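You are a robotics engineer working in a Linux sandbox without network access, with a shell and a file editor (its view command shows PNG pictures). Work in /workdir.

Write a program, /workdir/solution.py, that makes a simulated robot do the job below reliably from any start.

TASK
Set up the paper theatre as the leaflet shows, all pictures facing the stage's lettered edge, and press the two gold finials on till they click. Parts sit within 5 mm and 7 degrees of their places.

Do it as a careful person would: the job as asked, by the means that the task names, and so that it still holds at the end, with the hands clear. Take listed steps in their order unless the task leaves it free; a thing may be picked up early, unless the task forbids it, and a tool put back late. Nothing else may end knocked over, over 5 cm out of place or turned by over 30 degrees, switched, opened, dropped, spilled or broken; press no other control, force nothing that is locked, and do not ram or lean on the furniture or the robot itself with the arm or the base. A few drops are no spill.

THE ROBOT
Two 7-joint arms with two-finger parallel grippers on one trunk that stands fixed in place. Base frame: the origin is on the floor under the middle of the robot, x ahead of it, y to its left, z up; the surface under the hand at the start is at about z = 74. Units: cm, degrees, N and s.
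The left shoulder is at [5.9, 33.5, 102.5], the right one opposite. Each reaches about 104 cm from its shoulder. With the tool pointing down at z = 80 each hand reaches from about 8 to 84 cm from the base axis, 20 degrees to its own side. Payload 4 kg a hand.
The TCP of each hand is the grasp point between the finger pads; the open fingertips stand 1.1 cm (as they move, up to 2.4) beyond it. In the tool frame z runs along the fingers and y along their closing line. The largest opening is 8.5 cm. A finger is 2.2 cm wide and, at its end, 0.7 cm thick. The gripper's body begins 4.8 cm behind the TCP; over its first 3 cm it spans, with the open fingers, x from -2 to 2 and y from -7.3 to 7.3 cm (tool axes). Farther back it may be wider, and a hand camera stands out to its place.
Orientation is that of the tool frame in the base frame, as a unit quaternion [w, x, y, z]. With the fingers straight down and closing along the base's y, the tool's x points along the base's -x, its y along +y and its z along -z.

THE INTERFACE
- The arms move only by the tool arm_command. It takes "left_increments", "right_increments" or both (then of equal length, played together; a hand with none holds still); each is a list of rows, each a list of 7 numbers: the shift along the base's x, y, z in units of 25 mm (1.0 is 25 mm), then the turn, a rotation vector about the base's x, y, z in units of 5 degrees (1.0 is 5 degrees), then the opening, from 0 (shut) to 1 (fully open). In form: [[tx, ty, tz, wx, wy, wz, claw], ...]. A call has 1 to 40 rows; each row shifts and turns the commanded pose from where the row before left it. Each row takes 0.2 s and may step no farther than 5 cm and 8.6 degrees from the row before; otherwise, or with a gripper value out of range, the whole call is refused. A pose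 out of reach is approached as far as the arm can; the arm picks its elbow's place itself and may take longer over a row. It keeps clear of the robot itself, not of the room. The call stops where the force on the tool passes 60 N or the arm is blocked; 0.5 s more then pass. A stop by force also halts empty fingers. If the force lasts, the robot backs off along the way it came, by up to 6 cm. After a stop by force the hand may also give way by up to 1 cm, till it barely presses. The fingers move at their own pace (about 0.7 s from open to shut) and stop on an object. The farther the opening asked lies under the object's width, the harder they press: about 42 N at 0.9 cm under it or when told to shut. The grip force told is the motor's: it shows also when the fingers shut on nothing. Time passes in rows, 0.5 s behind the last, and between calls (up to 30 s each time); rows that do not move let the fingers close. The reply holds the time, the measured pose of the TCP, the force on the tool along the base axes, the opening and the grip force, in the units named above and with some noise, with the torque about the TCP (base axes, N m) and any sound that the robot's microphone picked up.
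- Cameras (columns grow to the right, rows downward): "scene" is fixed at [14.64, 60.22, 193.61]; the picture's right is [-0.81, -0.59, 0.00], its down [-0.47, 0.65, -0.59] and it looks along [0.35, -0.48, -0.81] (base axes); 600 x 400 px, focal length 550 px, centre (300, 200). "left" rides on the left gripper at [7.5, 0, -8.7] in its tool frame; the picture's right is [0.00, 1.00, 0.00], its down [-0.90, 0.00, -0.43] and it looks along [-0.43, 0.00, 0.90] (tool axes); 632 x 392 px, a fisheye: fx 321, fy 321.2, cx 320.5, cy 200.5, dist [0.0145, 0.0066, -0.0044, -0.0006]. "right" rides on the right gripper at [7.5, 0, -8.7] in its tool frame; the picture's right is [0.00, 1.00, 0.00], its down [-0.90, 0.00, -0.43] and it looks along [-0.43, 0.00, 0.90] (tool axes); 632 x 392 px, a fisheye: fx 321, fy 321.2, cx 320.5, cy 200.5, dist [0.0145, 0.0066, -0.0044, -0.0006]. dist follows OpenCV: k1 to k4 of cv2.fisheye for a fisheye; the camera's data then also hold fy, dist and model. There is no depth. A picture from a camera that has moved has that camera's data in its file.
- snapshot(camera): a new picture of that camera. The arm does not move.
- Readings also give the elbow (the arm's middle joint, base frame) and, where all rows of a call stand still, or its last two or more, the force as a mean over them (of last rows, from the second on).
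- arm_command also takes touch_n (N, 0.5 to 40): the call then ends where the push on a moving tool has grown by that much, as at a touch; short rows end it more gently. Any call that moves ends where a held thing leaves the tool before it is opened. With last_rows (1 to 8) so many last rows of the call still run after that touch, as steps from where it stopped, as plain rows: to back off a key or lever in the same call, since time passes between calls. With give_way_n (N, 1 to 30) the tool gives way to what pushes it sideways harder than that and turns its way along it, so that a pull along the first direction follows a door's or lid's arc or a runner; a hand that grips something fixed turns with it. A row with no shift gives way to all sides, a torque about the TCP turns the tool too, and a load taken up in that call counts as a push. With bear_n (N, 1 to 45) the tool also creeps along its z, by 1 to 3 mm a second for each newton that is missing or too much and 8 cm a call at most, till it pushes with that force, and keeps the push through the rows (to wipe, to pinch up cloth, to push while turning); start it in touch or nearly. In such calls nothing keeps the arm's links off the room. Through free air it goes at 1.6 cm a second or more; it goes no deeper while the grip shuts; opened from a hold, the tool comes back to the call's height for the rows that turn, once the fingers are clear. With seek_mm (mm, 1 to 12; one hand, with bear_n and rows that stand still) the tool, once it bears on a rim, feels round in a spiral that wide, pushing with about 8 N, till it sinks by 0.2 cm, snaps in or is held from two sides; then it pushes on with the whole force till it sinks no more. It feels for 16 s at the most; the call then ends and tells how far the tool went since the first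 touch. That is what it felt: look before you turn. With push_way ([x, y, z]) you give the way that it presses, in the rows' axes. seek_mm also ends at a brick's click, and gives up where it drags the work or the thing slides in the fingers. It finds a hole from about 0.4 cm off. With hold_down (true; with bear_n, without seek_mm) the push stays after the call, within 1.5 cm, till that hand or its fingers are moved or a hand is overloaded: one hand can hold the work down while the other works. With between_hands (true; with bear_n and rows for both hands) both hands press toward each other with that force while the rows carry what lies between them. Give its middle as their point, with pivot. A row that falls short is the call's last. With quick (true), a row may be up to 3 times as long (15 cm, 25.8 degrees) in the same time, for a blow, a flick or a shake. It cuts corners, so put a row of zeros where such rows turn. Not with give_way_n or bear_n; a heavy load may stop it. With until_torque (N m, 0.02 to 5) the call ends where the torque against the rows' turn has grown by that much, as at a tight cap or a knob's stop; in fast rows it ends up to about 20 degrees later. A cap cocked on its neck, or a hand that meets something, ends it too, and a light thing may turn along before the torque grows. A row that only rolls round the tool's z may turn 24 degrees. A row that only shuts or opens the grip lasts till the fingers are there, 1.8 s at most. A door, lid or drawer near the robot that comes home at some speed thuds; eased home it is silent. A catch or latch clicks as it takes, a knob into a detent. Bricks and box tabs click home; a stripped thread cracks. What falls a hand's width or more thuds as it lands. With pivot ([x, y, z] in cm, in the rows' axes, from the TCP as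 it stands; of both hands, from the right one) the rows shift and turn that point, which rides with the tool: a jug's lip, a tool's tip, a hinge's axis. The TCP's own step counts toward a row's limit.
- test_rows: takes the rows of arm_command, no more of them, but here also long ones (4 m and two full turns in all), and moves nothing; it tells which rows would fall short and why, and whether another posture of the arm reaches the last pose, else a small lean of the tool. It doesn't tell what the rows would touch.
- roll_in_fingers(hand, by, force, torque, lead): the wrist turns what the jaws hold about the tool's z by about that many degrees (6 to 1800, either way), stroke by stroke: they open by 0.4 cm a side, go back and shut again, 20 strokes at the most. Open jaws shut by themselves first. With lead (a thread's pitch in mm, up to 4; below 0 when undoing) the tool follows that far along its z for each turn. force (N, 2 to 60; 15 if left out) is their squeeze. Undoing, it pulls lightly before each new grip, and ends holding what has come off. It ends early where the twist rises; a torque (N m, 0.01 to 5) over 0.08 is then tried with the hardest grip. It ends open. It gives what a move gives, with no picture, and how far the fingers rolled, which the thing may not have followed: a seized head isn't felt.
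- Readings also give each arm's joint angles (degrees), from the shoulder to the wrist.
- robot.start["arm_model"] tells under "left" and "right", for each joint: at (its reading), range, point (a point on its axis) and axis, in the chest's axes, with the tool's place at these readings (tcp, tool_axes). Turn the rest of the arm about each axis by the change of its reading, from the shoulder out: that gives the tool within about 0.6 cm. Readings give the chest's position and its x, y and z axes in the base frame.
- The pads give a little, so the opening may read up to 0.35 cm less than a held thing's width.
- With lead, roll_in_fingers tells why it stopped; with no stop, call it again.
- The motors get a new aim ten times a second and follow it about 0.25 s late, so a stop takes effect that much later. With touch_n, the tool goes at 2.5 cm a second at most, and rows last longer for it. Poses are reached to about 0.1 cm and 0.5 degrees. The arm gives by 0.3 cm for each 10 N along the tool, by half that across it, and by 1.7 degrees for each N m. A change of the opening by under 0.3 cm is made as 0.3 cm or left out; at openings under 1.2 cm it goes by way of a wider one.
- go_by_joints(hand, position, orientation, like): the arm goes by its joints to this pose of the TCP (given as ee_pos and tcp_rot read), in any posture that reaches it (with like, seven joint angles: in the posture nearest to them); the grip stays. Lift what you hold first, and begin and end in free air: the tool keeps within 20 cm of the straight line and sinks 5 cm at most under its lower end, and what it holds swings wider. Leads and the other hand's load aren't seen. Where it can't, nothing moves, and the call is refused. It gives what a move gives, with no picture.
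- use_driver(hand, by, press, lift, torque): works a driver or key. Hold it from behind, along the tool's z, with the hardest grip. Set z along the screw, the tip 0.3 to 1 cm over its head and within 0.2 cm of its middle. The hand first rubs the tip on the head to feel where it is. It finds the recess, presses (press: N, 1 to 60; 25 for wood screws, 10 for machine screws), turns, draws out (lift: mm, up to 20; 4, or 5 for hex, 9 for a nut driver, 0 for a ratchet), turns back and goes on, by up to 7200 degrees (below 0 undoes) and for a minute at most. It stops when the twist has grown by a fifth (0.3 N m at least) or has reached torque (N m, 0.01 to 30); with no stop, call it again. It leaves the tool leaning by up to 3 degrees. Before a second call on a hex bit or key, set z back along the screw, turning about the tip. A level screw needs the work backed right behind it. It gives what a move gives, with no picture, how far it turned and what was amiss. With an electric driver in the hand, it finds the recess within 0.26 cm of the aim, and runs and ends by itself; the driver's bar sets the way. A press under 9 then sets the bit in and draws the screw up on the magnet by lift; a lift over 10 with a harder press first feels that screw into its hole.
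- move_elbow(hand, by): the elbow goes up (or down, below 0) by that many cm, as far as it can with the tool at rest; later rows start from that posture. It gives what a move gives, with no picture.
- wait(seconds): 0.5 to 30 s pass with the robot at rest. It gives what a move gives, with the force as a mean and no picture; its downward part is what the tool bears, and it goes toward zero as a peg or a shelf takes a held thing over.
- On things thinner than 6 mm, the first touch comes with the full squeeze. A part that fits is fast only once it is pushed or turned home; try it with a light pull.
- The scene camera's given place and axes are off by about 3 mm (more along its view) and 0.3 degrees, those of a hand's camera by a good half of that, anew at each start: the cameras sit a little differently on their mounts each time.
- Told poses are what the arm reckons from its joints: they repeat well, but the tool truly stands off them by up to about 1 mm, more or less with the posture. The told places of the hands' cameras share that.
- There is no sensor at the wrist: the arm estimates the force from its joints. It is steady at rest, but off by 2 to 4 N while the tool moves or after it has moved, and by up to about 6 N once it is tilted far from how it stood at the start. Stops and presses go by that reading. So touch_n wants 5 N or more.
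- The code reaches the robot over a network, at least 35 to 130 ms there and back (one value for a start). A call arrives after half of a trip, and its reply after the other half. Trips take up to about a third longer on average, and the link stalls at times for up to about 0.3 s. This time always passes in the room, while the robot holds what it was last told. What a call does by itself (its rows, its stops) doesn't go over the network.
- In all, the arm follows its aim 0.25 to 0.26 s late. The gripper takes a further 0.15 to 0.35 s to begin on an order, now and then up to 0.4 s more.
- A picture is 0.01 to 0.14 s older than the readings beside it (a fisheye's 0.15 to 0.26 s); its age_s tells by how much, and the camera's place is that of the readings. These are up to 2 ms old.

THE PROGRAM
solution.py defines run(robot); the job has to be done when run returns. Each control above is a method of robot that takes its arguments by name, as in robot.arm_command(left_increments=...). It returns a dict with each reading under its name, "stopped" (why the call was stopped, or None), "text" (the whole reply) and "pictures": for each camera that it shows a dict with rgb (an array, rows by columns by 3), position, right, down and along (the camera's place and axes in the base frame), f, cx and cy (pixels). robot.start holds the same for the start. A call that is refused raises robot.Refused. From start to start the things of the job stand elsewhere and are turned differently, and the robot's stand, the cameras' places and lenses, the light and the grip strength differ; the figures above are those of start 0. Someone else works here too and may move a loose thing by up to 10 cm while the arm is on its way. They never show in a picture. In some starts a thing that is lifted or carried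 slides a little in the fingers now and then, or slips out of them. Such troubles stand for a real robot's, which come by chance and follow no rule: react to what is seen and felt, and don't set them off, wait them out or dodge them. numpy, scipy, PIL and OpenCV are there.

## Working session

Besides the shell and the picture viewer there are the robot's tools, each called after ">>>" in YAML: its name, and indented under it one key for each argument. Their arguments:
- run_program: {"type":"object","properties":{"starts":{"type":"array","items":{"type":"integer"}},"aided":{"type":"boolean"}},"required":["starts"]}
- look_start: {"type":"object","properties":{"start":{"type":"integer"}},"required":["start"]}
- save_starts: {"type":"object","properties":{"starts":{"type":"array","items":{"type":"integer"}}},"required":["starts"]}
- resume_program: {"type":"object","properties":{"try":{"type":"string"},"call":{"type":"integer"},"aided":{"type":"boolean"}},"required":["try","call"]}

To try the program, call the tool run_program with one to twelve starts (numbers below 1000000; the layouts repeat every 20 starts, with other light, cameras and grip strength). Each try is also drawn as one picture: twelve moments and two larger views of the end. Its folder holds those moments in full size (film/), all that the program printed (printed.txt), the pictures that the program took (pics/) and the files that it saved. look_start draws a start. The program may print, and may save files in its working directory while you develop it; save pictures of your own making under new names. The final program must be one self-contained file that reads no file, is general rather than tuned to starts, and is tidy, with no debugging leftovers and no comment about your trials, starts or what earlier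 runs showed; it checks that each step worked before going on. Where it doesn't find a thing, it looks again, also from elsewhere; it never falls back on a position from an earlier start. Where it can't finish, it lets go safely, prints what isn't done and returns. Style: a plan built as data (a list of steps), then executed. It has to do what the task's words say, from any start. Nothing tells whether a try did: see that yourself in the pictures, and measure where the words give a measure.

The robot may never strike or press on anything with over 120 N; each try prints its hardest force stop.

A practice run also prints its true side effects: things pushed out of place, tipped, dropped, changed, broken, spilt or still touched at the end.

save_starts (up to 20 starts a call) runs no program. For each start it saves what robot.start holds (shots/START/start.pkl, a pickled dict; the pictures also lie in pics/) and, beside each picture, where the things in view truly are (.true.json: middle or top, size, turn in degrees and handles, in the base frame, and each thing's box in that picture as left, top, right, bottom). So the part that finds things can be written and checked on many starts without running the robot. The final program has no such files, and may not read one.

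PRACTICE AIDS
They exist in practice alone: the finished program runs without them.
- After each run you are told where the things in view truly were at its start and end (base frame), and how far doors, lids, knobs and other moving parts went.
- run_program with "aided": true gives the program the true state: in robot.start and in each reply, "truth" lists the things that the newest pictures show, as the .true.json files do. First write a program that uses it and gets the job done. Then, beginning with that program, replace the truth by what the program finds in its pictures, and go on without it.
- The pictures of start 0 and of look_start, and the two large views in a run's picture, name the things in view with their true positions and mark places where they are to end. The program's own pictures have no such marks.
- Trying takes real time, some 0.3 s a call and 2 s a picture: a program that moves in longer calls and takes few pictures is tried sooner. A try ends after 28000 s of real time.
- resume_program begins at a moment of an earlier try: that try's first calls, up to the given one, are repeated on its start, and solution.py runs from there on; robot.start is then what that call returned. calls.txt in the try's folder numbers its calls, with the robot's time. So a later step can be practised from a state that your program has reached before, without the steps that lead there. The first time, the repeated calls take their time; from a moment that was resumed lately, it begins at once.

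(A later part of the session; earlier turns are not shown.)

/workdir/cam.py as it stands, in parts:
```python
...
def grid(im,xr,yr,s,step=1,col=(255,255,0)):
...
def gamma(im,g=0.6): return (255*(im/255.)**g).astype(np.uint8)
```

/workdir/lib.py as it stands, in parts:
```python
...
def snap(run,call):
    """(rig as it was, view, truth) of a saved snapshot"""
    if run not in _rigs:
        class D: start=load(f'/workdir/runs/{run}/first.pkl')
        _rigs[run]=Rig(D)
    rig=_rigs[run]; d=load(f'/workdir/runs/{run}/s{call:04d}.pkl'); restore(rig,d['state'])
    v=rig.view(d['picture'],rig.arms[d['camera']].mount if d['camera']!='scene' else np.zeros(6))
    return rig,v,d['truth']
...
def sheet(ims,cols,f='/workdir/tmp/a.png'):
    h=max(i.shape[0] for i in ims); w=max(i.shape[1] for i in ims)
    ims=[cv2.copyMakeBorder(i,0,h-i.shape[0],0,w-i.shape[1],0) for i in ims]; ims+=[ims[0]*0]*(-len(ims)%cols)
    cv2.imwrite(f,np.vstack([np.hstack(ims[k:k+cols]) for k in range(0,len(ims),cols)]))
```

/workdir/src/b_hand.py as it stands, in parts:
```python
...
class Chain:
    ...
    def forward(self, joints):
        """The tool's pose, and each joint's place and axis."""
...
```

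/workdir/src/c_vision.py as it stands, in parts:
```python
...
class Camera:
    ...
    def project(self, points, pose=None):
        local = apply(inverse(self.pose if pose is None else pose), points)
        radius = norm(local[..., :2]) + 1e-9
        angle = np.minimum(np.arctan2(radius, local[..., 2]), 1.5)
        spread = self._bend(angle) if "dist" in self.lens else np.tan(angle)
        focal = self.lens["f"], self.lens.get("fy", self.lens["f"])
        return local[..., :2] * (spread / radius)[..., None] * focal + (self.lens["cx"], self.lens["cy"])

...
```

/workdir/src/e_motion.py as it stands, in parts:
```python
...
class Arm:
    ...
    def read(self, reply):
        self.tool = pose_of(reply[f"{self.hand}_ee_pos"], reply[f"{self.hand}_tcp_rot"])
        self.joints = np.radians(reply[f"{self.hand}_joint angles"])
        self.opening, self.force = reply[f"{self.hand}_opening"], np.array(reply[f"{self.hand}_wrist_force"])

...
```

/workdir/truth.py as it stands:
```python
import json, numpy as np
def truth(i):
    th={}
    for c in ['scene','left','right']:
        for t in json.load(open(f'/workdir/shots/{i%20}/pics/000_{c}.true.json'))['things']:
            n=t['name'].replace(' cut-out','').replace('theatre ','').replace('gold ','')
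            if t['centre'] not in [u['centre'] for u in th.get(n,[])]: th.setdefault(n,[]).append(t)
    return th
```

```bash
cd /workdir && cat src/c_vision.py; cat lib.py
```

```text
# ---------------------------------------------------------------- pictures and edge fitting

def tones(rgb):
    """Brightness, red against green and yellow against blue, on a log scale: a shadow changes only the first."""
    red, green, blue = np.moveaxis(np.log(np.asarray(rgb, np.float32) + 14), -1, 0)
    return np.stack([(red + green + blue) / 3, 2.2 * (red - green), 1.8 * ((red + green) / 2 - blue)], -1)


def sample(image, pixels):
    pixels = np.asarray(pixels, np.float32)
    flat = pixels.reshape(-1, 2)
    padded = np.zeros((-(-len(flat) // 1024) * 1024, 2), np.float32)
    padded[:len(flat)] = flat
    values = cv2.remap(image, padded.reshape(-1, 1024, 2), None, cv2.INTER_LINEAR, borderMode=cv2.BORDER_REPLICATE)
    return values.reshape(len(padded), -1)[:len(flat)].reshape(*pixels.shape[:-1], -1)


def told_pose(picture):
    return pose_from_axes(picture["position"], [picture["right"], picture["down"], picture["along"]])


class Camera:
    """A lens at a pose, and what is known to stand in its way."""

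    def __init__(self, lens, pose, screens):
        self.lens, self.pose, self.screens = lens, pose, screens

    @property
    def eye(self):
        return self.pose[:3, 3]

    def _bend(self, angle):
        k, square = self.lens["dist"], angle * angle
        return angle * (1 + square * (k[0] + square * (k[1] + square * (k[2] + square * k[3]))))

    def project(self, points, pose=None):
        local = apply(inverse(self.pose if pose is None else pose), points)
        radius = norm(local[..., :2]) + 1e-9
        angle = np.minimum(np.arctan2(radius, local[..., 2]), 1.5)
        spread = self._bend(angle) if "dist" in self.lens else np.tan(angle)
        focal = self.lens["f"], self.lens.get("fy", self.lens["f"])
        return local[..., :2] * (spread / radius)[..., None] * focal + (self.lens["cx"], self.lens["cy"])

    def rays(self, pixels):
        focal = self.lens["f"], self.lens.get("fy", self.lens["f"])
        flat = (np.asarray(pixels, float) - (self.lens["cx"], self.lens["cy"])) / focal
        spread = norm(flat)
        angle = np.arctan(spread)
        if "dist" in self.lens:
            for _ in range(6):
                angle = angle + spread - self._bend(angle)
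        local = np.concatenate([unit(flat) * np.sin(angle)[..., None], np.cos(angle)[..., None]], -1)
        return local @ self.pose[:3, :3].T

    def on_level(self, pixels, height):
        rays = self.rays(pixels)
        return self.eye + rays * ((height - self.eye[2]) / np.minimum(rays[..., 2], -1e-3))[..., None]

    def frames(self, pixels, margin=5):
        size = np.array(self.lens["rgb"].shape[1::-1])
        inside = ((pixels > margin) & (pixels < size - 1 - margin)).all(-1)
        return inside & (norm(pixels - (self.lens["cx"], self.lens["cy"])) < 345)

    def sees(self, points, screens=None):
        hidden = (self.screens if screens is None else self.screens + screens).hide(self.eye, points)
        return self.frames(self.project(points)) & ~hidden


class View(Camera):
    """One picture. The mount is how far the camera truly sits off its told pose."""

    def __init__(self, picture, mount, screens):
        self.told = told_pose(picture)
        super().__init__(picture, self.told @ nudge(mount), screens)
        self.rgb = cv2.GaussianBlur(picture["rgb"].astype(np.float32), (0, 0), 0.7)
        self.tones = tones(self.rgb).astype(np.float32)


class Edges(namedtuple("Edges", "points along outward step trust")):
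    """Samples of a thing's edges in its own frame.

    step is the change of tones from inside to outside (zeros where only a change of any kind is expected);
    trust tells how far the change of brightness counts.
    """

    @classmethod
    def of(cls, points, along, outward, step=(0, 0, 0), trust=1.0):
        points = np.asarray(points, float).reshape(-1, 3)
        fill = np.ones((len(points), 1))
        return cls(points, fill * along, fill * outward, fill * step, fill[:, 0] * trust)

    @classmethod
    def line(cls, start, end, outward, step, trust=1.0, spacing=0.5):
        start, end = np.array(start, float), np.array(end, float)
        count = max(1, int(round(norm(end - start) / spacing)))
        share = (np.arange(count)[:, None] + 0.5) / count
        return cls.of(start + share * (end - start), unit(end - start), outward, step, trust)

    @classmethod
    def ring(cls, middle, radius, step, trust=1.0, count=16):
        angle = np.arange(count) * 2 * np.pi / count
        outward = np.stack([np.cos(angle), np.sin(angle), 0 * angle], 1)
        return cls.of(middle + radius * outward, np.cross(UP, outward), outward, step, trust)

    @classmethod
    def joined(cls, sets):
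        return cls(*(np.concatenate(column) for column in zip(*sets)))

    def only(self, chosen):
        return Edges(*(column[chosen] for column in self))

    def moved(self, pose):
        rotation = pose[:3, :3].T
        return Edges(apply(pose, self.points), self.along @ rotation, self.outward @ rotation, self.step, self.trust)


def in_picture(view, edges):
    """Where edges (in the base frame) lie in the picture, with the outward normal there."""
    pixels = view.project(edges.points)
    along = unit(view.project(edges.points + 0.02 * edges.along) - pixels)
    normals = along[:, ::-1] * (1, -1)
    outward = view.project(edges.points + 0.02 * edges.outward) - pixels
    return pixels, normals * np.where((normals * outward).sum(1) < 0, -1, 1)[:, None]


def agreement(change, step, trust):
    """From -1 to 1: how well seen changes of tones agree with the expected steps."""
    weight = np.stack([trust, np.ones_like(trust), np.ones_like(trust)], -1)
    change, step = change * weight, unit(step * weight)
    size = norm(change)
    return np.where(norm(step) > 0.5, (change * step).sum(-1), 0.8 * size) / np.sqrt(size ** 2 + 0.1 ** 2)


Marks = namedtuple("Marks", "view points pixels normals weights expected")


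def mark_edges(view, edges, pose, span, screens=None):
    """Searches the picture across each edge sample, span cm to either side."""
    world = edges.moved(pose)
    seen = view.sees(world.points, screens)
    edges, world = edges.only(seen), world.only(seen)
    if not seen.any():
        return Marks(view, np.zeros((0, 3)), np.zeros((0, 2)), np.zeros((0, 2)), np.zeros(0), 0)
    pixels, normals = in_picture(view, world)
    reach = np.clip(span * view.lens["f"] / norm(world.points - view.eye), 1.6, 24)
    offsets = np.arange(-np.ceil(reach.max()) - 2, np.ceil(reach.max()) + 2.1, 0.5)
    lines = pixels[:, None] + offsets[None, :, None] * normals[:, None]
    sideways = (normals[:, ::-1] * (1, -1))[:, None]
    rgb = sum(sample(view.rgb, lines + side * sideways) for side in (-1.2, 0, 1.2)) / 3
    tone = tones(rgb)
    change, offsets = tone[:, 4:] - tone[:, :-4], offsets[2:-2]
    fits = agreement(change, edges.step[:, None], edges.trust[:, None])
    merit = fits * np.abs(fits) * norm(change) ** 0.5 * np.exp(-0.5 * (offsets / reach[:, None]) ** 2)
    best = np.clip(np.where(np.abs(offsets) <= reach[:, None], merit, -9).argmax(1), 2, len(offsets) - 3)
    rows = np.arange(len(best))
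    slope = rgb[:, 3:-1] - rgb[:, 1:-3]
    slope = (slope * unit(rgb[rows, best + 4] - rgb[rows, best])[:, None]).sum(-1)
    for _ in range(2):
        climb = np.stack([slope[rows, best + i] for i in (-1, 0, 1)]).argmax(0) - 1
        best = np.clip(best + climb, 1, len(offsets) - 2)
    before, peak, after = (slope[rows, best + i] for i in (-1, 0, 1))
    bend = np.minimum(before - 2 * peak + after, -1e-6)
    found = offsets[best] + 0.5 * np.clip(0.5 * (before - after) / bend, -0.6, 0.6)
    weights = fits[rows, best]
    good = (weights > 0.35) & (peak >= before) & (peak >= after) & (np.abs(found) <= reach + 0.5)
    return Marks(view, edges.points[good], (pixels + found[:, None] * normals)[good], normals[good],
                 weights[good], len(rows))


def misses(marks, pose, camera=None):
    """How many pixels each marked edge lies off the thing at this pose."""
    return ((marks.view.project(apply(pose, marks.points), camera) - marks.pixels) * marks.normals).sum(1)


def softened(residuals, scale):
    """Residuals shrunk so that least squares on them all but ignores the outliers."""
    return residuals * scale / np.sqrt(scale ** 2 + residuals ** 2)


class Fit(namedtuple("Fit", "pose count expected")):
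    """A pose, with how many edge samples were met of those expected."""

    @classmethod
    def of(cls, pose, marks):
        return cls(pose, sum(int((np.abs(misses(mark, pose)) < 1.1).sum()) for mark in marks),
                   sum(mark.expected for mark in marks))

    @property
    def share(self):
        return self.count / max(1, self.expected)


def fit_pose(edges_of, pose, views, leeway, spans=(0.5, 0.25, 0.1), screens=None):
    """Refines a pose till the thing's edges lie on those in the pictures.

    edges_of gives the edges seen from an eye in the thing's frame. leeway is how far the pose may be off
    in each of its six freedoms (0: not at all).
    """
    leeway = np.array(leeway, float)
    free = leeway > 0
    values, first = np.zeros(free.sum()), pose

    def pose_at(values):
        six = np.zeros(6)
        six[free] = values * leeway[free]
        return first @ nudge(six)

    for span in spans:
        marks = [mark_edges(view, edges_of(apply(inverse(pose), view.eye)), pose, span, screens) for view in views]
        if sum(len(mark.points) for mark in marks) < 4:
            break
        scales = [max(0.7, 0.4 * span * mark.view.lens["f"] / norm(mark.view.eye - pose[:3, 3])) for mark in marks]

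        def residuals(values):
            trial = pose_at(values)
            return np.concatenate([softened(misses(mark, trial), scale) * mark.weights
                                   for mark, scale in zip(marks, scales)] + [values])

        values = least_squares(residuals, values, method="lm", max_nfev=25 * (1 + len(values)), xtol=1e-4, ftol=1e-5).x
        pose = pose_at(values)
    return Fit.of(pose, marks)


def fit_mount(edges_of, pose, views, mount):
    """Finds how a hand's camera sits from its views of one level thing; gives the mount and the thing's pose."""
    leeway = np.concatenate([(2, 2, 5), (0.2, 0.2, 0.25, 0.2, 0.2, 0.2), np.full(3 * len(views), 0.02)])
    values, first = np.concatenate([np.zeros(3), mount, np.zeros(3 * len(views))]) / leeway, pose

    def unpack(values):
        values = values * leeway
        cameras = [shift(*wobble) @ view.told @ nudge(values[3:9]) for view, wobble in zip(views, values[9:].reshape(-1, 3))]
        return first @ placed(values[0], values[1], 0, values[2]), values[3:9], cameras

    for span in (0.5, 0.25, 0.1):
        marks = [mark_edges(view, edges_of(apply(inverse(pose), view.eye)), pose, span) for view in views]

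        def residuals(values):
            trial, _, cameras = unpack(values)
            return np.concatenate([softened(misses(mark, trial, camera), max(0.8, 6 * span)) * mark.weights
                                   for mark, camera in zip(marks, cameras)] + [values])

        values = least_squares(residuals, values, method="lm", xtol=1e-4, ftol=1e-5).x
        pose, mount, cameras = unpack(values)
        for view, camera in zip(views, cameras):
            view.pose = camera
    return mount, Fit.of(pose, marks)


def match_poses(edges_of, poses, views, blur=0.0, screens=None, most=120):
    """A score for each of many like poses: how well the edges agree with the pictures, blurred by so many cm."""
    poses = np.asarray(poses)
    middle = poses[len(poses) // 2]
    total, count = np.zeros(len(poses)), np.zeros(len(poses))
    for view in views:
        edges = edges_of(apply(inverse(middle), view.eye))
        edges = edges.only(view.sees(apply(middle, edges.points), screens))
        if not len(edges.points):
            continue
        edges = edges.only(slice(None, None, -(-len(edges.points) // most)))
        width = max(1.2, blur * view.lens["f"] / norm(middle[:3, 3] - view.eye))
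        image = cv2.GaussianBlur(view.tones, (0, 0), 0.6 * width) if width > 1.2 else view.tones
        points = edges.points @ poses[:, :3, :3].transpose(0, 2, 1) + poses[:, None, :3, 3]
        pixels = view.project(points)
        normals = width * in_picture(view, edges.moved(middle))[1]
        change = sample(image, pixels + normals) - sample(image, pixels - normals)
        total += (agreement(change, edges.step, edges.trust) * view.frames(pixels)).sum(1)
        count += len(edges.points)
    return total / np.maximum(count, 1)


def sweep_level(views, edges, height, area, yaws, keep=6):
    """The likeliest poses of a level outline at this height, anywhere in the area (x0, x1, y0, y1)."""
    cell, rim = 0.5, 21.0
    xs, ys = np.arange(area[0] - rim, area[1] + rim, cell), np.arange(area[2] - rim, area[3] + rim, cell)
    ground = np.stack([*np.meshgrid(xs, ys), np.full((len(ys), len(xs)), height)], -1)
    weight = np.array([edges.trust[0], 1, 1], np.float32)
    step = unit(edges.step[0] * weight)
    field, cover = np.zeros((len(ys), len(xs), 2), np.float32), np.zeros((len(ys), len(xs), 1), np.float32)
    for view in views:
        seen = view.sees(ground.reshape(-1, 3)).reshape(ground.shape[:2]).astype(np.uint8)
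        seen = cv2.erode(seen, np.ones((3, 3), np.uint8))[..., None]
        flat = cv2.GaussianBlur(sample(cv2.GaussianBlur(view.tones, (0, 0), 1.5), view.project(ground)), (0, 0), 0.8)
        slopes = np.stack(np.gradient(flat * weight, axis=(1, 0)), 2) * 2
        field += seen * (slopes @ step) / np.sqrt((slopes ** 2).sum((2, 3)) + 0.06 ** 2)[..., None]
        cover += seen
    field /= np.maximum(cover, 1)
    size, found = int(2 * rim / cell) + 1, []
    for yaw in yaws:
        turned = edges.moved(turn(2, yaw))
        stamp = np.zeros((size, size, 2), np.float32)
        cells = np.round(turned.points[:, :2] / cell).astype(int) + size // 2
        stamp[cells[:, 1], cells[:, 0]] = turned.outward[:, :2]
        scores = cv2.matchTemplate(field, stamp, cv2.TM_CCORR)
        for _ in range(3):
            _, score, _, (i, j) = cv2.minMaxLoc(scores)
            found.append((score, area[0] + i * cell, area[2] + j * cell, yaw))
            cv2.circle(scores, (i, j), 8, -1e9, -1)
    best = []
    for _, x, y, yaw in sorted(found, reverse=True):
        if all(np.hypot(x - other[0], y - other[1]) > 3 or abs(wrap(2 * (yaw - other[2]))) > 24 for other in best):
            best.append((x, y, yaw))
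    return [placed(x, y, height, yaw) for x, y, yaw in best[:keep]]
"""Loads the sources for offline tests."""
import sys, glob, pickle, time
sys.path.insert(0,'/workdir')
from truth import truth
for f in sorted(glob.glob('/workdir/src/[a-h]_*.py')): exec(compile(open(f).read(),f,'exec'))
np.set_printoptions(precision=2,suppress=True,linewidth=200)
def load(f): return pickle.load(open(f,'rb'))
def draw(v,edges,im=None,k=2,col=(255,255,0)):
    if im is None: im=cv2.resize(np.ascontiguousarray(v.lens['rgb'][:,:,::-1]),None,fx=k,fy=k,interpolation=cv2.INTER_CUBIC)
    if edges is not None and len(edges.points):
        e=edges.only(v.sees(edges.points))
        for u in v.project(e.points): cv2.circle(im,(int((u[0]+.5)*k),int((u[1]+.5)*k)),1,col,-1)
    return im
def true_scene(scene,i):
    T=truth(i); st=T['stage'][0]; out={scene.stage:placed(*st['centre'][:2],77,st['yaw'])}
    for b,n,o in ((scene.boards[0],'toadstool',(4,-11)),(scene.boards[1],'snail',(-8.5,-8))):
        t=T[n][0]; out[b]=placed(*t['centre'][:2],75.6,t['yaw'])@shift(-o[0],-o[1])
    return out
class Dummy:
    def __init__(s,i): s.start=load(f'/workdir/shots/{i}/start.pkl')
exec(open('/workdir/src/z_debug.py').read().split("def state_of")[1].split("class Spy")[0].join(["def state_of",""]))
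_rigs={}
def snap(run,call):
    """(rig as it was, view, truth) of a saved snapshot"""
    if run not in _rigs:
        class D: start=load(f'/workdir/runs/{run}/first.pkl')
        _rigs[run]=Rig(D)
    rig=_rigs[run]; d=load(f'/workdir/runs/{run}/s{call:04d}.pkl'); restore(rig,d['state'])
    v=rig.view(d['picture'],rig.arms[d['camera']].mount if d['camera']!='scene' else np.zeros(6))
    return rig,v,d['truth']
def calls(run): return sorted(int(f[-8:-4]) for f in glob.glob(f'/workdir/runs/{run}/s[0-9]*.pkl'))
def ortho(v,c,half,s,up=UP,step=.5,g=.7):
    """picture around point c on the plane facing the eye"""
    from cam import grid,gamma
    d=unit(c-v.eye); ex=unit(np.cross(d,up)); ey=np.cross(ex,d)
    u,w=np.meshgrid(np.arange(-half[0],half[0],1/s),np.arange(half[1],-half[1],-1/s))
    px=v.project(c+u[...,None]*ex+w[...,None]*ey).astype(np.float32)
    im=gamma(cv2.remap(np.ascontiguousarray(v.lens['rgb'][:,:,::-1]),px[...,0],px[...,1],cv2.INTER_CUBIC),g)
    return grid(im,(-half[0],half[0]),(-half[1],half[1]),s,step) if step else im
def sheet(ims,cols,f='/workdir/tmp/a.png'):
    h=max(i.shape[0] for i in ims); w=max(i.shape[1] for i in ims)
    ims=[cv2.copyMakeBorder(i,0,h-i.shape[0],0,w-i.shape[1],0) for i in ims]; ims+=[ims[0]*0]*(-len(ims)%cols)
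    cv2.imwrite(f,np.vstack([np.hstack(ims[k:k+cols]) for k in range(0,len(ims),cols)]))
```

```bash
cd /workdir && cat src/z_debug.py | sed -n 1,141p; cat tmp/why.py; cat both.sh; wc fake.py
```

```text
# ================================================================ DEBUG LAYER
import pickle, time, traceback, base64, zlib
np.set_printoptions(precision=2, suppress=True, linewidth=200)
DBG = dict(call=0, t=0.0, snap=0, truth={}, rig=None, step=0)
_logf = open("log.txt", "w")


def log(*a, show=False):
    s = f"[{DBG['call']:3d} {DBG['t']:5.0f}] " + " ".join(str(x) for x in a)
    _logf.write(s + "\n"); _logf.flush()
    if show: print(s)


def state_of(rig):
    sc = rig.scene
    things = [sc.leaflet, *sc.slabs, *sc.parts.values()]
    return dict(wall=sc.wall, step=DBG['step'], call=DBG['call'],
                things={t.name: (t.base and t.base.name, t.local) for t in things},
                arms={h: dict(tool=a.tool, joints=a.joints, opening=a.opening, asked=a.asked, sent=a.sent, mount=a.mount, camera=a.camera,
                              load=a.load and a.load.name, carried=a.carried) for h, a in rig.arms.items()})


def restore(rig, st, readings=True):
    sc = rig.scene
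    things = {t.name: t for t in [sc.leaflet, *sc.slabs, *sc.parts.values()]}
    sc.wall = st['wall']
    for n, (b, l) in st['things'].items():
        things[n].base, things[n].local = things.get(b), l
    for h, d in st['arms'].items():
        for k, v in d.items():
            if readings or k not in ('tool', 'joints', 'opening'):
                setattr(rig.arms[h], k, things.get(v) if k == 'load' else v)


class Spy:
    def __init__(self, robot):
        self.r, self.Refused, self.start = robot, robot.Refused, robot.start
        DBG['first'] = {k: v for k, v in robot.start.items()}
        pickle.dump(DBG['first'], open("first.pkl", "wb"))

    def __getattr__(self, name):
        def call(**kw):
            rep = getattr(self.r, name)(**kw)
            DBG['call'] += 1
            DBG['t'] = rep.get('time', DBG['t'])
            for t in rep.get('truth', []) if isinstance(rep.get('truth'), list) else (rep.get('truth') or {}).get('things', []):
                DBG['truth'].setdefault(t['name'], {})[DBG['call']] = DBG['truth'].get(t['name'], {}).get(DBG['call'], []) + [t]
            if name == 'snapshot':
                DBG['snap'] += 1
                pic = rep['pictures'][kw['camera']]
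                pickle.dump(dict(picture=pic, camera=kw['camera'], state=state_of(DBG['rig']), truth=rep.get('truth')), open(f"s{DBG['call']:04d}.pkl", "wb"))
                log('snapshot', kw['camera'])
            else:
                h = kw.get('hand') or ('left' if 'left_increments' in kw else 'right')
                opts = {k: v for k, v in kw.items() if 'increments' not in k}
                extra = {k: v for k, v in rep.items() if not k.startswith(('left', 'right', 'chest')) and k not in ('time', 'stopped', 'text', 'pictures', 'truth')}
                log(name[:4], h[0], len(kw.get(h + '_increments', [])), opts or '', aim_of(pose_of(rep[h + '_ee_pos'], rep[h + '_tcp_rot'])),
                    'F', np.array(rep[h + '_wrist_force']).round(1), 'M', np.array(rep[h + '_moment']), 'op', rep[h + '_opening'], rep[h + '_grasp_force'], extra or '',
                    ('STOP ' + rep['stopped']) if rep['stopped'] else '')
                if (extra or rep['stopped'] or 'seek_mm' in opts) and DBG.get('texts', 0) < 40:
                    DBG['texts'] = DBG.get('texts', 0) + 1
                    log('TEXT', repr(rep['text'][:400]))
            return rep
        return call


def true_of(name):
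    key = [k for k in DBG['truth'] if name.split()[-1 if 'post' in name or 'finial' in name else 0] in k]
    if not key: return None
    c = max(DBG['truth'][key[0]])
    return [(c, t['centre'], t['yaw'], t['tilt']) for t in DBG['truth'][key[0]][c]]


def overlay(tag, view, edges):
    im = cv2.resize(np.ascontiguousarray(view.lens['rgb'][:, :, ::-1]), None, fx=2, fy=2, interpolation=cv2.INTER_CUBIC)
    if len(edges.points):
        for u in view.project(edges.only(view.sees(edges.points)).points):
            cv2.circle(im, (int(2 * u[0] + 1), int(2 * u[1] + 1)), 1, (255, 255, 0), -1)
    cv2.imwrite(f"o{DBG['call']:04d}_{tag}.jpg", im)


_fit_pose = fit_pose
def fit_pose(edges_of, pose, views, leeway, spans=(0.5, 0.25, 0.1), screens=None):
    fit = _fit_pose(edges_of, pose, views, leeway, spans, screens)
    import sys
    who = sys._getframe(1).f_code.co_name
    if who not in ('<genexpr>', 'find_slabs', 'find_room', '<listcomp>', 'calibrate'):
        d = inverse(pose) @ fit.pose
        name = getattr(getattr(edges_of, '__self__', None), 'name', 'slab')
        log('fit', who, name, f"share {fit.share:.2f} n {fit.count}", 'moved', d[:3, 3], rotvec(d), 'at', fit.pose[:3, 3], round(yaw_of(fit.pose), 1),
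            '' if name == 'slab' else true_of(name) or '')
        overlay(name.replace(' ', '_'), views[-1], edges_of(apply(inverse(fit.pose), views[-1].eye)).moved(fit.pose))
    return fit


_fit_mount = fit_mount
def fit_mount(*a):
    mount, fit = _fit_mount(*a)
    log('mount', mount, f"share {fit.share:.2f} n {fit.count}", fit.pose[:3, 3], round(yaw_of(fit.pose), 2), true_of('stage') or '')
    return mount, fit


_Trouble_init = Trouble.__init__
def _tinit(self, *a):
    Exception.__init__(self, *a)
    log('TROUBLE', *a)
Trouble.__init__ = _tinit

_Rig_init = Rig.__init__
def _rinit(self, robot):
    _Rig_init(self, robot)
    DBG['rig'] = self
    if RESUME is not None:
        restore(self, RESUME, readings=False)
Rig.__init__ = _rinit
RESUME = None


def traced(index, action):
    def step(rig, *arguments):
        DBG['step'] = index
        pickle.dump(state_of(rig), open(f"step{index:02d}_c{DBG['call']:04d}.pkl", "wb"))
        log('STEP', index, action.__name__, *arguments, f'cpu {time.process_time():.0f}')
        return action(rig, *arguments)
    step.__name__, step.__doc__ = action.__name__, action.__doc__
    return step


_run = run
def run(robot):
    first = 0 if RESUME is None else RESUME['step']
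    if RESUME is not None:
        DBG['call'] = RESUME['call']
    PLAN[:] = [(traced(i, step[0]), *step[1:]) for i, step in enumerate(PLAN) if i >= first]
    try:
        _run(Spy(robot))
    except Exception:
        log(traceback.format_exc(), show=True)
    log('END', f'cpu {time.process_time():.0f}', show=True)
def why(rig,arm,goal,most=3,opening=None):
    c=arm.chain; ob=rig.obstacles(arm); op=opening or arm.opening; lp=arm.load_points()
    print('from',aim_of(arm.tool),'J',np.degrees(arm.joints).round(),'clear',round(ob.clearance(arm.tool,op,lp),2),'link',round(ob.link_room(c.forward(arm.joints)[1]),1),'to',aim_of(goal),'clear',round(ob.clearance(goal,op,lp),2),'spare',round(c.spare(goal),1))
    first,last=aim_of(arm.tool),aim_of(goal); near=wrap(last[3]-first[3])
    for spin in (near,near-np.copysign(360,near)):
      last[3]=first[3]+spin
      for upright in (False,True):
        n=0
        for corners in ways(first,last,upright):
            poses=clear_poses(c,corners,lambda p:ob.clearance(p,op,lp),min(TIGHT,ob.clearance(arm.tool,op,lp)-.05))
            if poses is None: continue
            q=arm.joints; worst=[99,99,0]
            for p in poses:
                b=q; q,pl=c.follow(q,p)
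                if q is None: break
                worst=[min(worst[0],c.room(q)),min(worst[1],ob.link_room(pl)),max(worst[2],np.degrees(abs(q[4]-b[4])))]
            print('  spin',round(spin),upright,len(corners),corners[1][2].round(),'room,link,roll',np.round(worst),None if q is None else np.degrees(q).round()); n+=1
            if n==most: break
#!/bin/bash
# both.sh v|q : fake planning on all 20 layouts, two processes
cd /workdir; export OMP_NUM_THREADS=1
python3 fake.py $1 0 1 2 3 4 5 6 7 8 9 > tmp/o1.txt 2>&1 &
python3 fake.py $1 10 11 12 13 14 15 16 17 18 19 > tmp/o2.txt 2>&1; wait; cat tmp/o1.txt tmp/o2.txt
  99  366 6217 fake.py
```

```bash
cd /workdir && ls runs/015_start107 | grep -v '^[so][0-9]' | head -40; grep -n "^ *26[0-6] \|#26[0-6]" runs/015_start107/log.txt | cut -c1-400 | head -20; sed -n 1,5p runs/015_start107/log.txt | cut -c1-300
```

```text
calls.txt
film
film.png
first.pkl
log.txt
pics
printed.txt
solution.py
step00_c0000.pkl
step01_c0005.pkl
step02_c0014.pkl
step03_c0023.pkl
step04_c0039.pkl
step05_c0055.pkl
step06_c0071.pkl
step07_c0087.pkl
step08_c0102.pkl
step09_c0117.pkl
step10_c0132.pkl
step11_c0147.pkl
step12_c0162.pkl
step13_c0177.pkl
step14_c0191.pkl
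step15_c0199.pkl
step16_c0214.pkl
step17_c0252.pkl
step17_c0270.pkl
[  0     0] STEP 0 survey cpu 1
[  1     1] arm_ r 3  [ 51.98 -19.   104.03  -0.22   4.93   0.12] F [-1.1 -1.1  1.1] M [ 0.15 -0.29  0.04] op 8.52 0.0  
[  2     3] arm_ l 3  [ 52.02  17.01 104.03   0.01   5.04   0.11] F [ 0.9 -0.7 -1.8] M [-0.07 -0.06 -0.13] op 8.52 0.0  
[  3     3] snapshot left
[  4     3] snapshot right
```

```bash
cd /workdir && grep -v TEXT runs/015_start107/log.txt | awk '$0 ~ /^\[2(5[2-9]|6[0-9]|70) /' | cut -c1-230; sed -n '255,268p' runs/015_start107/calls.txt | cut -c1-200; cat runs/015_start107/printed.txt | tail -20 | cut -c1-300; cat fake.py
```

```text
[252   455] snapshot right
[252   455] fit track slab share 0.87 n 375 moved [0.04 0.22 0.  ] [0.   0.   0.09] at [63.4  -2.03 77.  ] -97.2 
[252   455] fit measure first finial share 0.75 n 15 moved [ 0.02  0.08 -0.08] [0. 0. 0.] at [ 54.05 -13.5   94.02] -97.2 [(252, [74.4, -46.6, 75.2], -117.0, 128), (252, [54.0, -13.4, 93.9], -129.0, 0)]
[252   455] STEP 17 press_finial right second finial cpu 43
[253   457] arm_ r 1  [  44.8   -20.66  101.14 -112.49  -20.14    0.15] F [0.1 1.4 1.4] M [-0.27 -0.02  0.05] op 8.52 0.1  
[254   460] arm_ r 11  [  67.73  -46.84   80.72 -112.68   -0.      0.  ] F [-1.5 -0.2  0.4] M [-0.03 -0.56  0.17] op 8.52 0.0  
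[255   460] snapshot right
[255   460] fit gold_balls slab share 0.43 n 12 moved [-0.37  0.1   0.13] [0. 0. 0.] at [ 74.23 -46.7   75.22] 0.0 
[256   463] arm_ r 10  [ 70.   -54.09  80.96 -52.62  -0.1   -0.05] F [-1.1  0.9  0.8] M [-0.13 -0.24  0.1 ] op 8.52 0.0  
[257   463] snapshot right
[257   463] fit measure_finial slab share 0.53 n 26 moved [-0.03  0.02  0.01] [0. 0. 0.] at [ 74.2  -46.69  75.23] 0.0 
[257   463] fit measure_finial slab share 0.58 n 29 moved [ 0.02 -0.02  0.04] [0. 0. 0.] at [ 74.23 -46.71  75.13] 0.0 
[257   463] fit measure_finial second finial share 0.87 n 73 moved [-0.04 -0.01 -0.  ] [-2.54  5.58 -0.  ] at [ 74.2  -46.7   75.17] 12.7 [(257, [74.4, -46.6, 75.2], -117.0, 128), (257, [54.0, -13.4, 93.9], -129.0, 0)]
[257   463] fit measure_finial second finial share 0.76 n 50 moved [-0.02 -0.01  0.02] [ 3.27 -3.43 -0.  ] at [ 74.21 -46.71  75.15] -163.9 [(257, [74.4, -46.6, 75.2], -117.0, 128), (257, [54.0, -13.4, 93.9], -129.0, 0)]
[257   463] fit measure_finial second finial share 0.74 n 46 moved [-0.03  0.01  0.03] [ 1.02 -1.16 -0.  ] at [ 74.21 -46.72  75.17] -170.0 [(257, [74.4, -46.6, 75.2], -117.0, 128), (257, [54.0, -13.4, 93.9], -129.0, 0)]
[257   463] fit measure_finial second finial share 0.61 n 44 moved [-0.02 -0.01  0.  ] [-3.05  6.84  0.  ] at [ 74.21 -46.71  75.15] 25.4 [(257, [74.4, -46.6, 75.2], -117.0, 128), (257, [54.0, -13.4, 93.9], -129.0, 0)]
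[257   463] fit measure_finial second finial share 0.42 n 23 moved [-0.02  0.12 -0.  ] [0. 0. 0.] at [ 74.18 -46.57  75.5 ] 0.0 [(257, [74.4, -46.6, 75.2], -117.0, 128), (257, [54.0, -13.4, 93.9], -129.0, 0)]
[258   466] arm_ r 1  [ 70.   -54.08  80.97 -52.62  -0.     0.  ] F [-1.   0.9  0.7] M [-0.12 -0.24  0.11] op 4.63 0.0  
[259   473] arm_ r 31  [ 74.26 -47.32  81.08  95.59  -0.08   0.08] F [-1.7 -1.1  0.9] M [ 0.19 -0.45  0.24] op 4.63 0.1  
[260   473] snapshot right
[260   473] fit check_unmoved second finial share 0.91 n 39 moved [ 0.02 -0.06  0.  ] [0. 0. 0.] at [ 74.2  -46.64  75.15] 12.7 [(260, [74.4, -46.6, 75.2], -117.0, 128), (260, [54.0, -13.4, 93.9], -129.0, 0)]
[261   475] arm_ r 3 {'touch_n': 12} [ 74.21 -47.24  77.04  95.68   0.01   0.16] F [-0.2  0.1  1.8] M [-0.05 -0.19  0.01] op 4.63 0.0  
[262   477] arm_ r 1  [ 74.22 -47.25  77.09  95.68   0.01   0.16] F [-0.3  0.3  2.2] M [-0.11 -0.2   0.01] op 2.81 34.7  
[263   478] arm_ r 3  [ 74.25 -47.22  79.11  95.68  -0.08   0.08] F [ 0.8  0.4 -0.2] M [-0.05 -0.15  0.16] op 2.81 34.7  
[264   487] arm_ r 36  [  40.1   -41.37   82.9  -108.24  -28.52    1.08] F [-0.8 -0.4  1.4] M [-0.07 -0.12  0.14] op 2.81 35.0 {'the right upper arm leant on something, up to 81 N': '', 'hardest press of base, trunk or arm so far'
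[264   487] TROUBLE stopped in row 34 (right hand): the arm was blocked (upper arm on something outside); the commanded pose is now the measured one
[265   493] arm_ r 8 {'touch_n': 20} [  40.12  -41.44   94.92 -108.28  -28.55    1.24] F [-2.  -0.1 -1.3] M [ 0.17 -0.49 -0.07] op 2.81 34.9 {'hardest press of base, trunk or arm so far': '75 N', 'stops so far': 1} 
[266   495] arm_ r 10  [ 38.98 -35.97 105.   -60.    -0.16   0.04] F [-1.5 -1.5 -0.2] M [ 0.17 -0.3   0.06] op 2.81 34.6 {'hardest press of base, trunk or arm so far': '75 N', 'stops so far': 1} 
[267   498] arm_ l 10  [ 52.    16.92 104.03   0.01   5.16   0.11] F [ 1.  -1.3 -0.6] M [-0.15  0.15 -0.05] op 1.49 0.1 {'hardest press of base, trunk or arm so far': '75 N', 'stops so far': 1} 
[268   500] arm_ l 1  [ 52.    16.94 104.04   0.01   5.16   0.11] F [ 0.9 -1.2 -0.6] M [-0.15  0.15 -0.04] op 8.52 0.0 {'hardest press of base, trunk or arm so far': '75 N', 'stops so far': 1} 
[269   500] snapshot left
[270   500] snapshot scene
[270   500] STEP 17 press_finial right second finial cpu 49
255 459.7 s snapshot
256 463.2 s arm_command
257 463.3 s snapshot
258 465.9 s arm_command
259 472.6 s arm_command
260 472.7 s snapshot
261 475.1 s arm_command
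262 476.7 s arm_command
263 477.9 s arm_command
264 487.2 s arm_command
265 492.6 s arm_command
266 495.2 s arm_command
267 497.9 s arm_command
268 500.1 s arm_command
stopped in row 34 (right hand): the arm was blocked (upper arm on something outside); the commanded pose is now the measured one
[314   604] END cpu 66
"""Offline planning test: a kinematic robot, truth instead of vision."""
import sys, glob, pickle, time, traceback
sys.path.insert(0,'/workdir')
from truth import truth
for f in sorted(glob.glob('/workdir/src/[a-h]_*.py')): exec(compile(open(f).read(),f,'exec'))
np.set_printoptions(precision=1,suppress=True,linewidth=200)
WALLS={4:-57,11:-57.5,14:-59,17:-60,3:-61,1:-62,13:-61,7:-61}
class Fake:
    class Refused(Exception): pass
    def __init__(s,i):
        s.start=pickle.load(open(f'/workdir/shots/{i}/start.pkl','rb')); s.r={k:v for k,v in s.start.items() if k not in('pictures',)}
        s.ch={h:Chain(s.start['arm_model'][h],pose_from_axes(s.start['chest position'],s.start['chest axes'])) for h in HANDS}
        s.P={h:pose_of(s.r[h+'_ee_pos'],s.r[h+'_tcp_rot']) for h in HANDS}; s.q={h:np.radians(s.r[h+'_joint angles']) for h in HANDS}
        s.t=0; s.thick=0.3; s.snaps=0
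    def arm_command(s,**kw):
        for h in HANDS:
            rows=kw.get(h+'_increments')
            if rows is None: continue
            assert 1<=len(rows)<=40
            for r in (rows[:1] if len(rows)>20 and kw.get('touch_n',0)>20 else rows):
                r=np.array(r); assert norm(r[:3])<=2 and norm(r[3:6])*5<=8.6 and 0<=r[6]<=1
                P=nudge([0,0,0,*r[3:6]*5])@s.P[h]; P[:3,3]=s.P[h][:3,3]+r[:3]*2.5; s.P[h]=P
                q,_=s.ch[h].follow(s.q[h],P)
                if q is None: print('   !! IK fail',h,aim_of(P))
                else: s.q[h]=q
                s.t+=max(.2,norm(r[:3]) if 'touch_n' in kw else 0)
            if abs(rows[-1][6]*8.5-s.r[h+'_opening'])>.5 and len(rows)==1: s.t+=.8
            s.r[h+'_ee_pos']=list(s.P[h][:3,3]); s.r[h+'_tcp_rot']=list(np.roll(Rotation.from_matrix(s.P[h][:3,:3]).as_quat(),1))
            s.r[h+'_joint angles']=list(np.degrees(s.q[h])); s.r[h+'_opening']=max(rows[-1][6]*8.5,s.thick)
        s.t+=.6; return dict(s.r,stopped='touch' if kw.get('touch_n',0)>20 else None,heard='snap' if kw.get('touch_n',0)>20 else None)
    def move_elbow(s,hand,by):
        c=s.ch[hand]; q=s.q[hand]; z0=c.forward(q)[1][3,2]
        for _ in range(200):
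            tool,pl,ax=c.forward(q)
            if pl[3,2]>=z0+by: break
            J=np.concatenate([np.cross(ax,(tool[:3,3]-pl)/100),ax],1).T; n=np.linalg.svd(J)[2][-1]
            n=n*np.sign(c.forward(q+n*.01)[1][3,2]-pl[3,2]); q2=c.follow(q+n*.03,s.P[hand])[0]
            if c.room(q2)<1: break
            q=q2
        s.q[hand]=q; s.r[hand+'_joint angles']=list(np.degrees(q)); s.t+=2; s.elb=getattr(s,'elb',0)+1; return dict(s.r)
    def snapshot(s,camera): s.snaps+=1; return {'pictures':{camera:s.start['pictures'][camera]}}
def true_scene(scene,i):
    T=truth(i); st=T['stage'][0]; out={scene.stage:placed(*st['centre'][:2],77,st['yaw'])}
    for b,n,o in ((scene.boards[0],'toadstool',(4,-11)),(scene.boards[1],'snail',(-8.5,-8))):
        t=T[n][0]; out[b]=placed(*t['centre'][:2],75.6,t['yaw'])@shift(-o[0],-o[1])
    return out
_room,_fit=find_room,fit_pose
def install(i):
    G=globals()
    G['find_slabs']=lambda scene,views:true_scene(scene,i)
    def fr(scene,views):
        G['fit_pose']=_fit; _room(scene,views); G['fit_pose']=lambda e,pose,*a,**k:Fit(pose,100,100)
        scene.wall=WALLS.get(i,-63)+.5
        if scene.leaflet.pose is None: print('no leaflet')
    G['find_room']=fr
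    G['fit_pose']=lambda e,pose,*a,**k:Fit(pose,100,100)
    FIN=[]
    for t in truth(i)['finial']:
        b=np.radians(t['yaw']); FIN.append(shift(*t['centre'][:2],(75.6 if t['centre'][2]>76 else 74)+(1.5 if t['tilt']==0 else 1.09))@turn(2,np.random.RandomState(i+len(FIN)+SEED).uniform(0,360))@turn(1,t['tilt']))
    done=set()
    def spot(rig,views):
        for n,p in zip(FINIALS,FIN):
            if n not in done: done.add(n); rig.scene.parts[n].put(p)
    G['spot_finials']=spot
    G['measure_finial']=lambda rig,part,views,m: part.pose if part.pose is not None else rig.arms['right'].tool@rig.arms['right'].carried
    G['log']=lambda *a:None
    G['fit_mount']=lambda e,pose,v,m:(m,Fit(pose,100,100))
_shut=pick_up
def pick_up(rig,arm,part,hold):
    rig.robot.thick=part.thickness; _shut(rig,arm,part,hold); rig.robot.info=f"take {aim_of(hold.take)} grip z{hold.grip[2,3]:.1f} spare {arm.chain.spare(hold.take):.1f} room {rig.obstacles(arm).clearance(hold.take,part.thickness+PLAY):.2f}"
_let=let_go
def let_go(rig,arm,base):
    rig.robot.info+=f" | put {aim_of(arm.tool)} spare {arm.chain.spare(arm.tool):.1f} room {rig.obstacles(arm).clearance(arm.tool,arm.load.thickness+PLAY):.2f} J {np.degrees(arm.joints).round()}"; rig.robot.thick=.3; _let(rig,arm,base)
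_lay=set_down
def set_down(rig,arm):
    rig.robot.lays=getattr(rig.robot,'lays',0)+1; p=arm.load; a=aim_of(arm.tool); t0=np.degrees(np.arccos(np.clip((arm.tool@arm.carried)[2,2],-1,1))); _lay(rig,arm)
    t1=np.degrees(np.arccos(np.clip(p.pose[2,2],-1,1))); print("   lay",a,t0.round(),"->",aim_of(arm.tool),t1.round(),'J',np.degrees(arm.joints).round())
    b=np.degrees(np.arctan2(p.pose[1,2],p.pose[0,2]))
    p.put(shift(*p.pose[:2,3],75.5) if t1<25 else shift(*p.pose[:2,3],75.09)@turn(2,b+np.random.uniform(-15,15))@turn(1,95))
measure_peg=lambda part,view,place:place
Finial.in_fingers=Post.in_fingers=lambda s,v,p:p
import os
SEED=int(os.environ.get('SEED',0)); FIRST=int(os.environ.get('FIRST',0))
def trial(i,verbose):
    install(i); R=Fake(i); rig=Rig(R); t0=time.time(); bad=[]
    for k,(action,*a) in enumerate(PLAN):
        if 2<k<FIRST:
            if len(a)>1: p=rig.scene.parts[a[1]]; p.put(rig.scene.place_of(p),rig.scene.stage)
            continue
        t=time.time(); R.info=''
        try: action(rig,*a)
        except Trouble as e:
            bad.append(f'{a}: {e}'); print('   TROUBLE',a,e,R.info)
            if len(a)>1:
                rig.arms[a[0]].load=None; p=rig.scene.parts[a[1]]; p.put(rig.scene.place_of(p),rig.scene.stage); R.thick=.3
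        if verbose: print(f'{R.t:5.0f} cpu {time.time()-t:4.1f}',action.__name__[:4],*a,R.info)
    print(f'start {i}: robot {R.t:.0f} s, cpu {time.time()-t0:.0f} s, snaps {R.snaps} elbows {getattr(R,"elb",0)} lays {getattr(R,"lays",0)}',bad,flush=True)
if __name__=='__main__':
    for i in sys.argv[2:]: trial(int(i),sys.argv[1]=='v')
```

```bash
cd /workdir && cat > tmp/t.py <<'E'
exec(open('/workdir/lib.py').read())
run='015_start107'
rig,v,_=snap(run,260)
arm=rig.arms['right']; c=arm.chain
print('wall',rig.scene.wall, 'J',np.degrees(arm.joints), c.forward(arm.joints)[1][[1,3,5]])
rig,v,_=snap(run,269)
print('J after',np.degrees(arm.joints), c.forward(arm.joints)[1][[1,3,5]])
E
python3 tmp/t.py; grep -n "TEXT" runs/015_start107/log.txt | grep "^[0-9]*:\[264" | cut -c1-900; grep "^\[264" runs/015_start107/log.txt | cut -c100-700
```

```text
wall -63.0 J [ -3.5  69.3  34.1  34.6 -31.9  81.5 -62.1] [[  5.98 -33.51 102.48]
 [ 45.39 -36.02 117.02]
 [ 74.32 -47.25 112.  ]]
J after [-51.9   8.1 -52.4 100.5   6.5  74.7 118.1] [[  5.6  -33.31 102.48]
 [  8.75 -37.73 144.2 ]
 [ 39.03 -36.01 135.95]]
405:[264   487] TEXT 'time: 487.2\nleft_ee_pos: [39.96, 39.99, 105.05]\nleft_tcp_rot: [0.002, -0.499, 0.866, 0.001]\nleft_wrist_force: [-0.3, 0.5, -0.2]\nleft_moment: [-0.11, -0.18, -0.13]\nleft_opening: 1.49\nleft_grasp_force: 0.0\nleft_joint angles: [-13.5, 5.9, -2.1, 99.5, 0.4, 74.4, 131.5]\nleft_elbow: [10.1, 34.5, 144.29]\nright_ee_pos: [40.1, -41.37, 82.9]\nright_tcp_rot: [-0.137, 0.784, 0.57, 0.205]\nright_wrist_force: [-0'
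7 -0.12  0.14] op 2.81 35.0 {'the right upper arm leant on something, up to 81 N': '', 'hardest press of base, trunk or arm so far': '75 N', 'stops so far': 1, 'stopped in row 34 (right hand)': 'the arm was blocked (upper arm on something outside); the commanded pose is now the measured one'} STOP stopped in row 34 (right hand): the arm was blocked (upper arm on something outside); the commanded pose is now the measured one
.866, 0.001]\nleft_wrist_force: [-0.3, 0.5, -0.2]\nleft_moment: [-0.11, -0.18, -0.13]\nleft_opening: 1.49\nleft_grasp_force: 0.0\nleft_joint angles: [-13.5, 5.9, -2.1, 99.5, 0.4, 74.4, 131.5]\nleft_elbow: [10.1, 34.5, 144.29]\nright_ee_pos: [40.1, -41.37, 82.9]\nright_tcp_rot: [-0.137, 0.784, 0.57, 0.205]\nright_wrist_force: [-0'
side); the commanded pose is now the measured one
```

View /workdir/runs/015_start107/film.png

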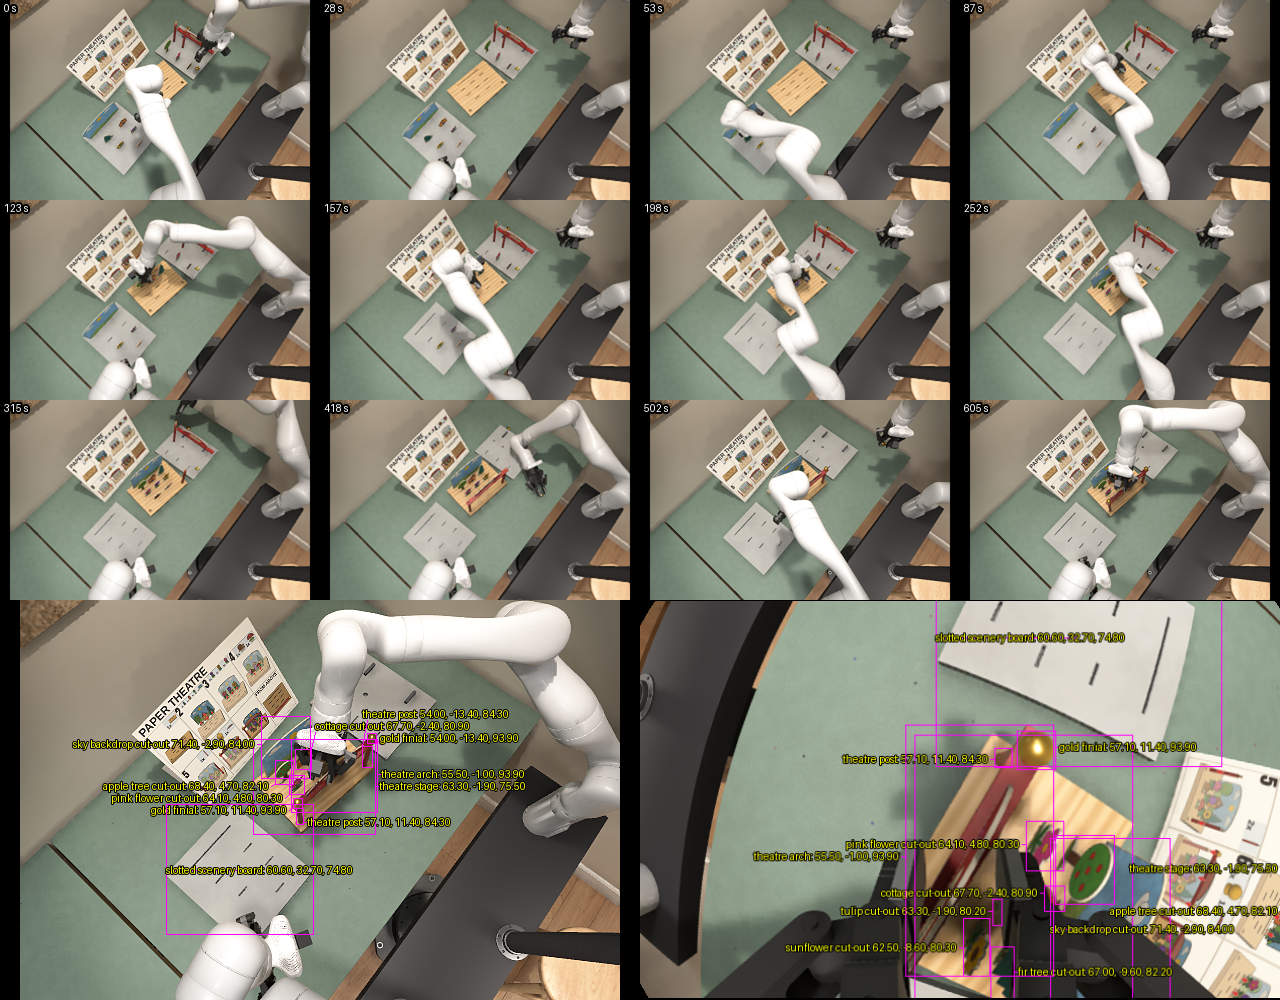

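```bash
cd /workdir && cat > tmp/t.py <<'E'
exec(open('/workdir/lib.py').read())
from cam import grid,gamma
run='015_start107'
ims=[]
for call in (4,5,255,257):
    try: rig,v,_=snap(run,call)
    except Exception as e: print(call,e); continue
    s=12
    xs,ys=np.meshgrid(np.arange(40,95,1/s),np.arange(-50,-72,-1/s))
    P=np.stack([xs,ys,74+0*xs],-1)
    px=v.project(P).astype(np.float32)
    im=gamma(cv2.remap(np.ascontiguousarray(v.lens['rgb'][:,:,::-1]),px[...,0],px[...,1],cv2.INTER_CUBIC),.7)
    ims.append(grid(im,(40,95),(-72,-50),s,2))
sheet(ims,2)
E
python3 tmp/t.py
```

```text
(no output)
```

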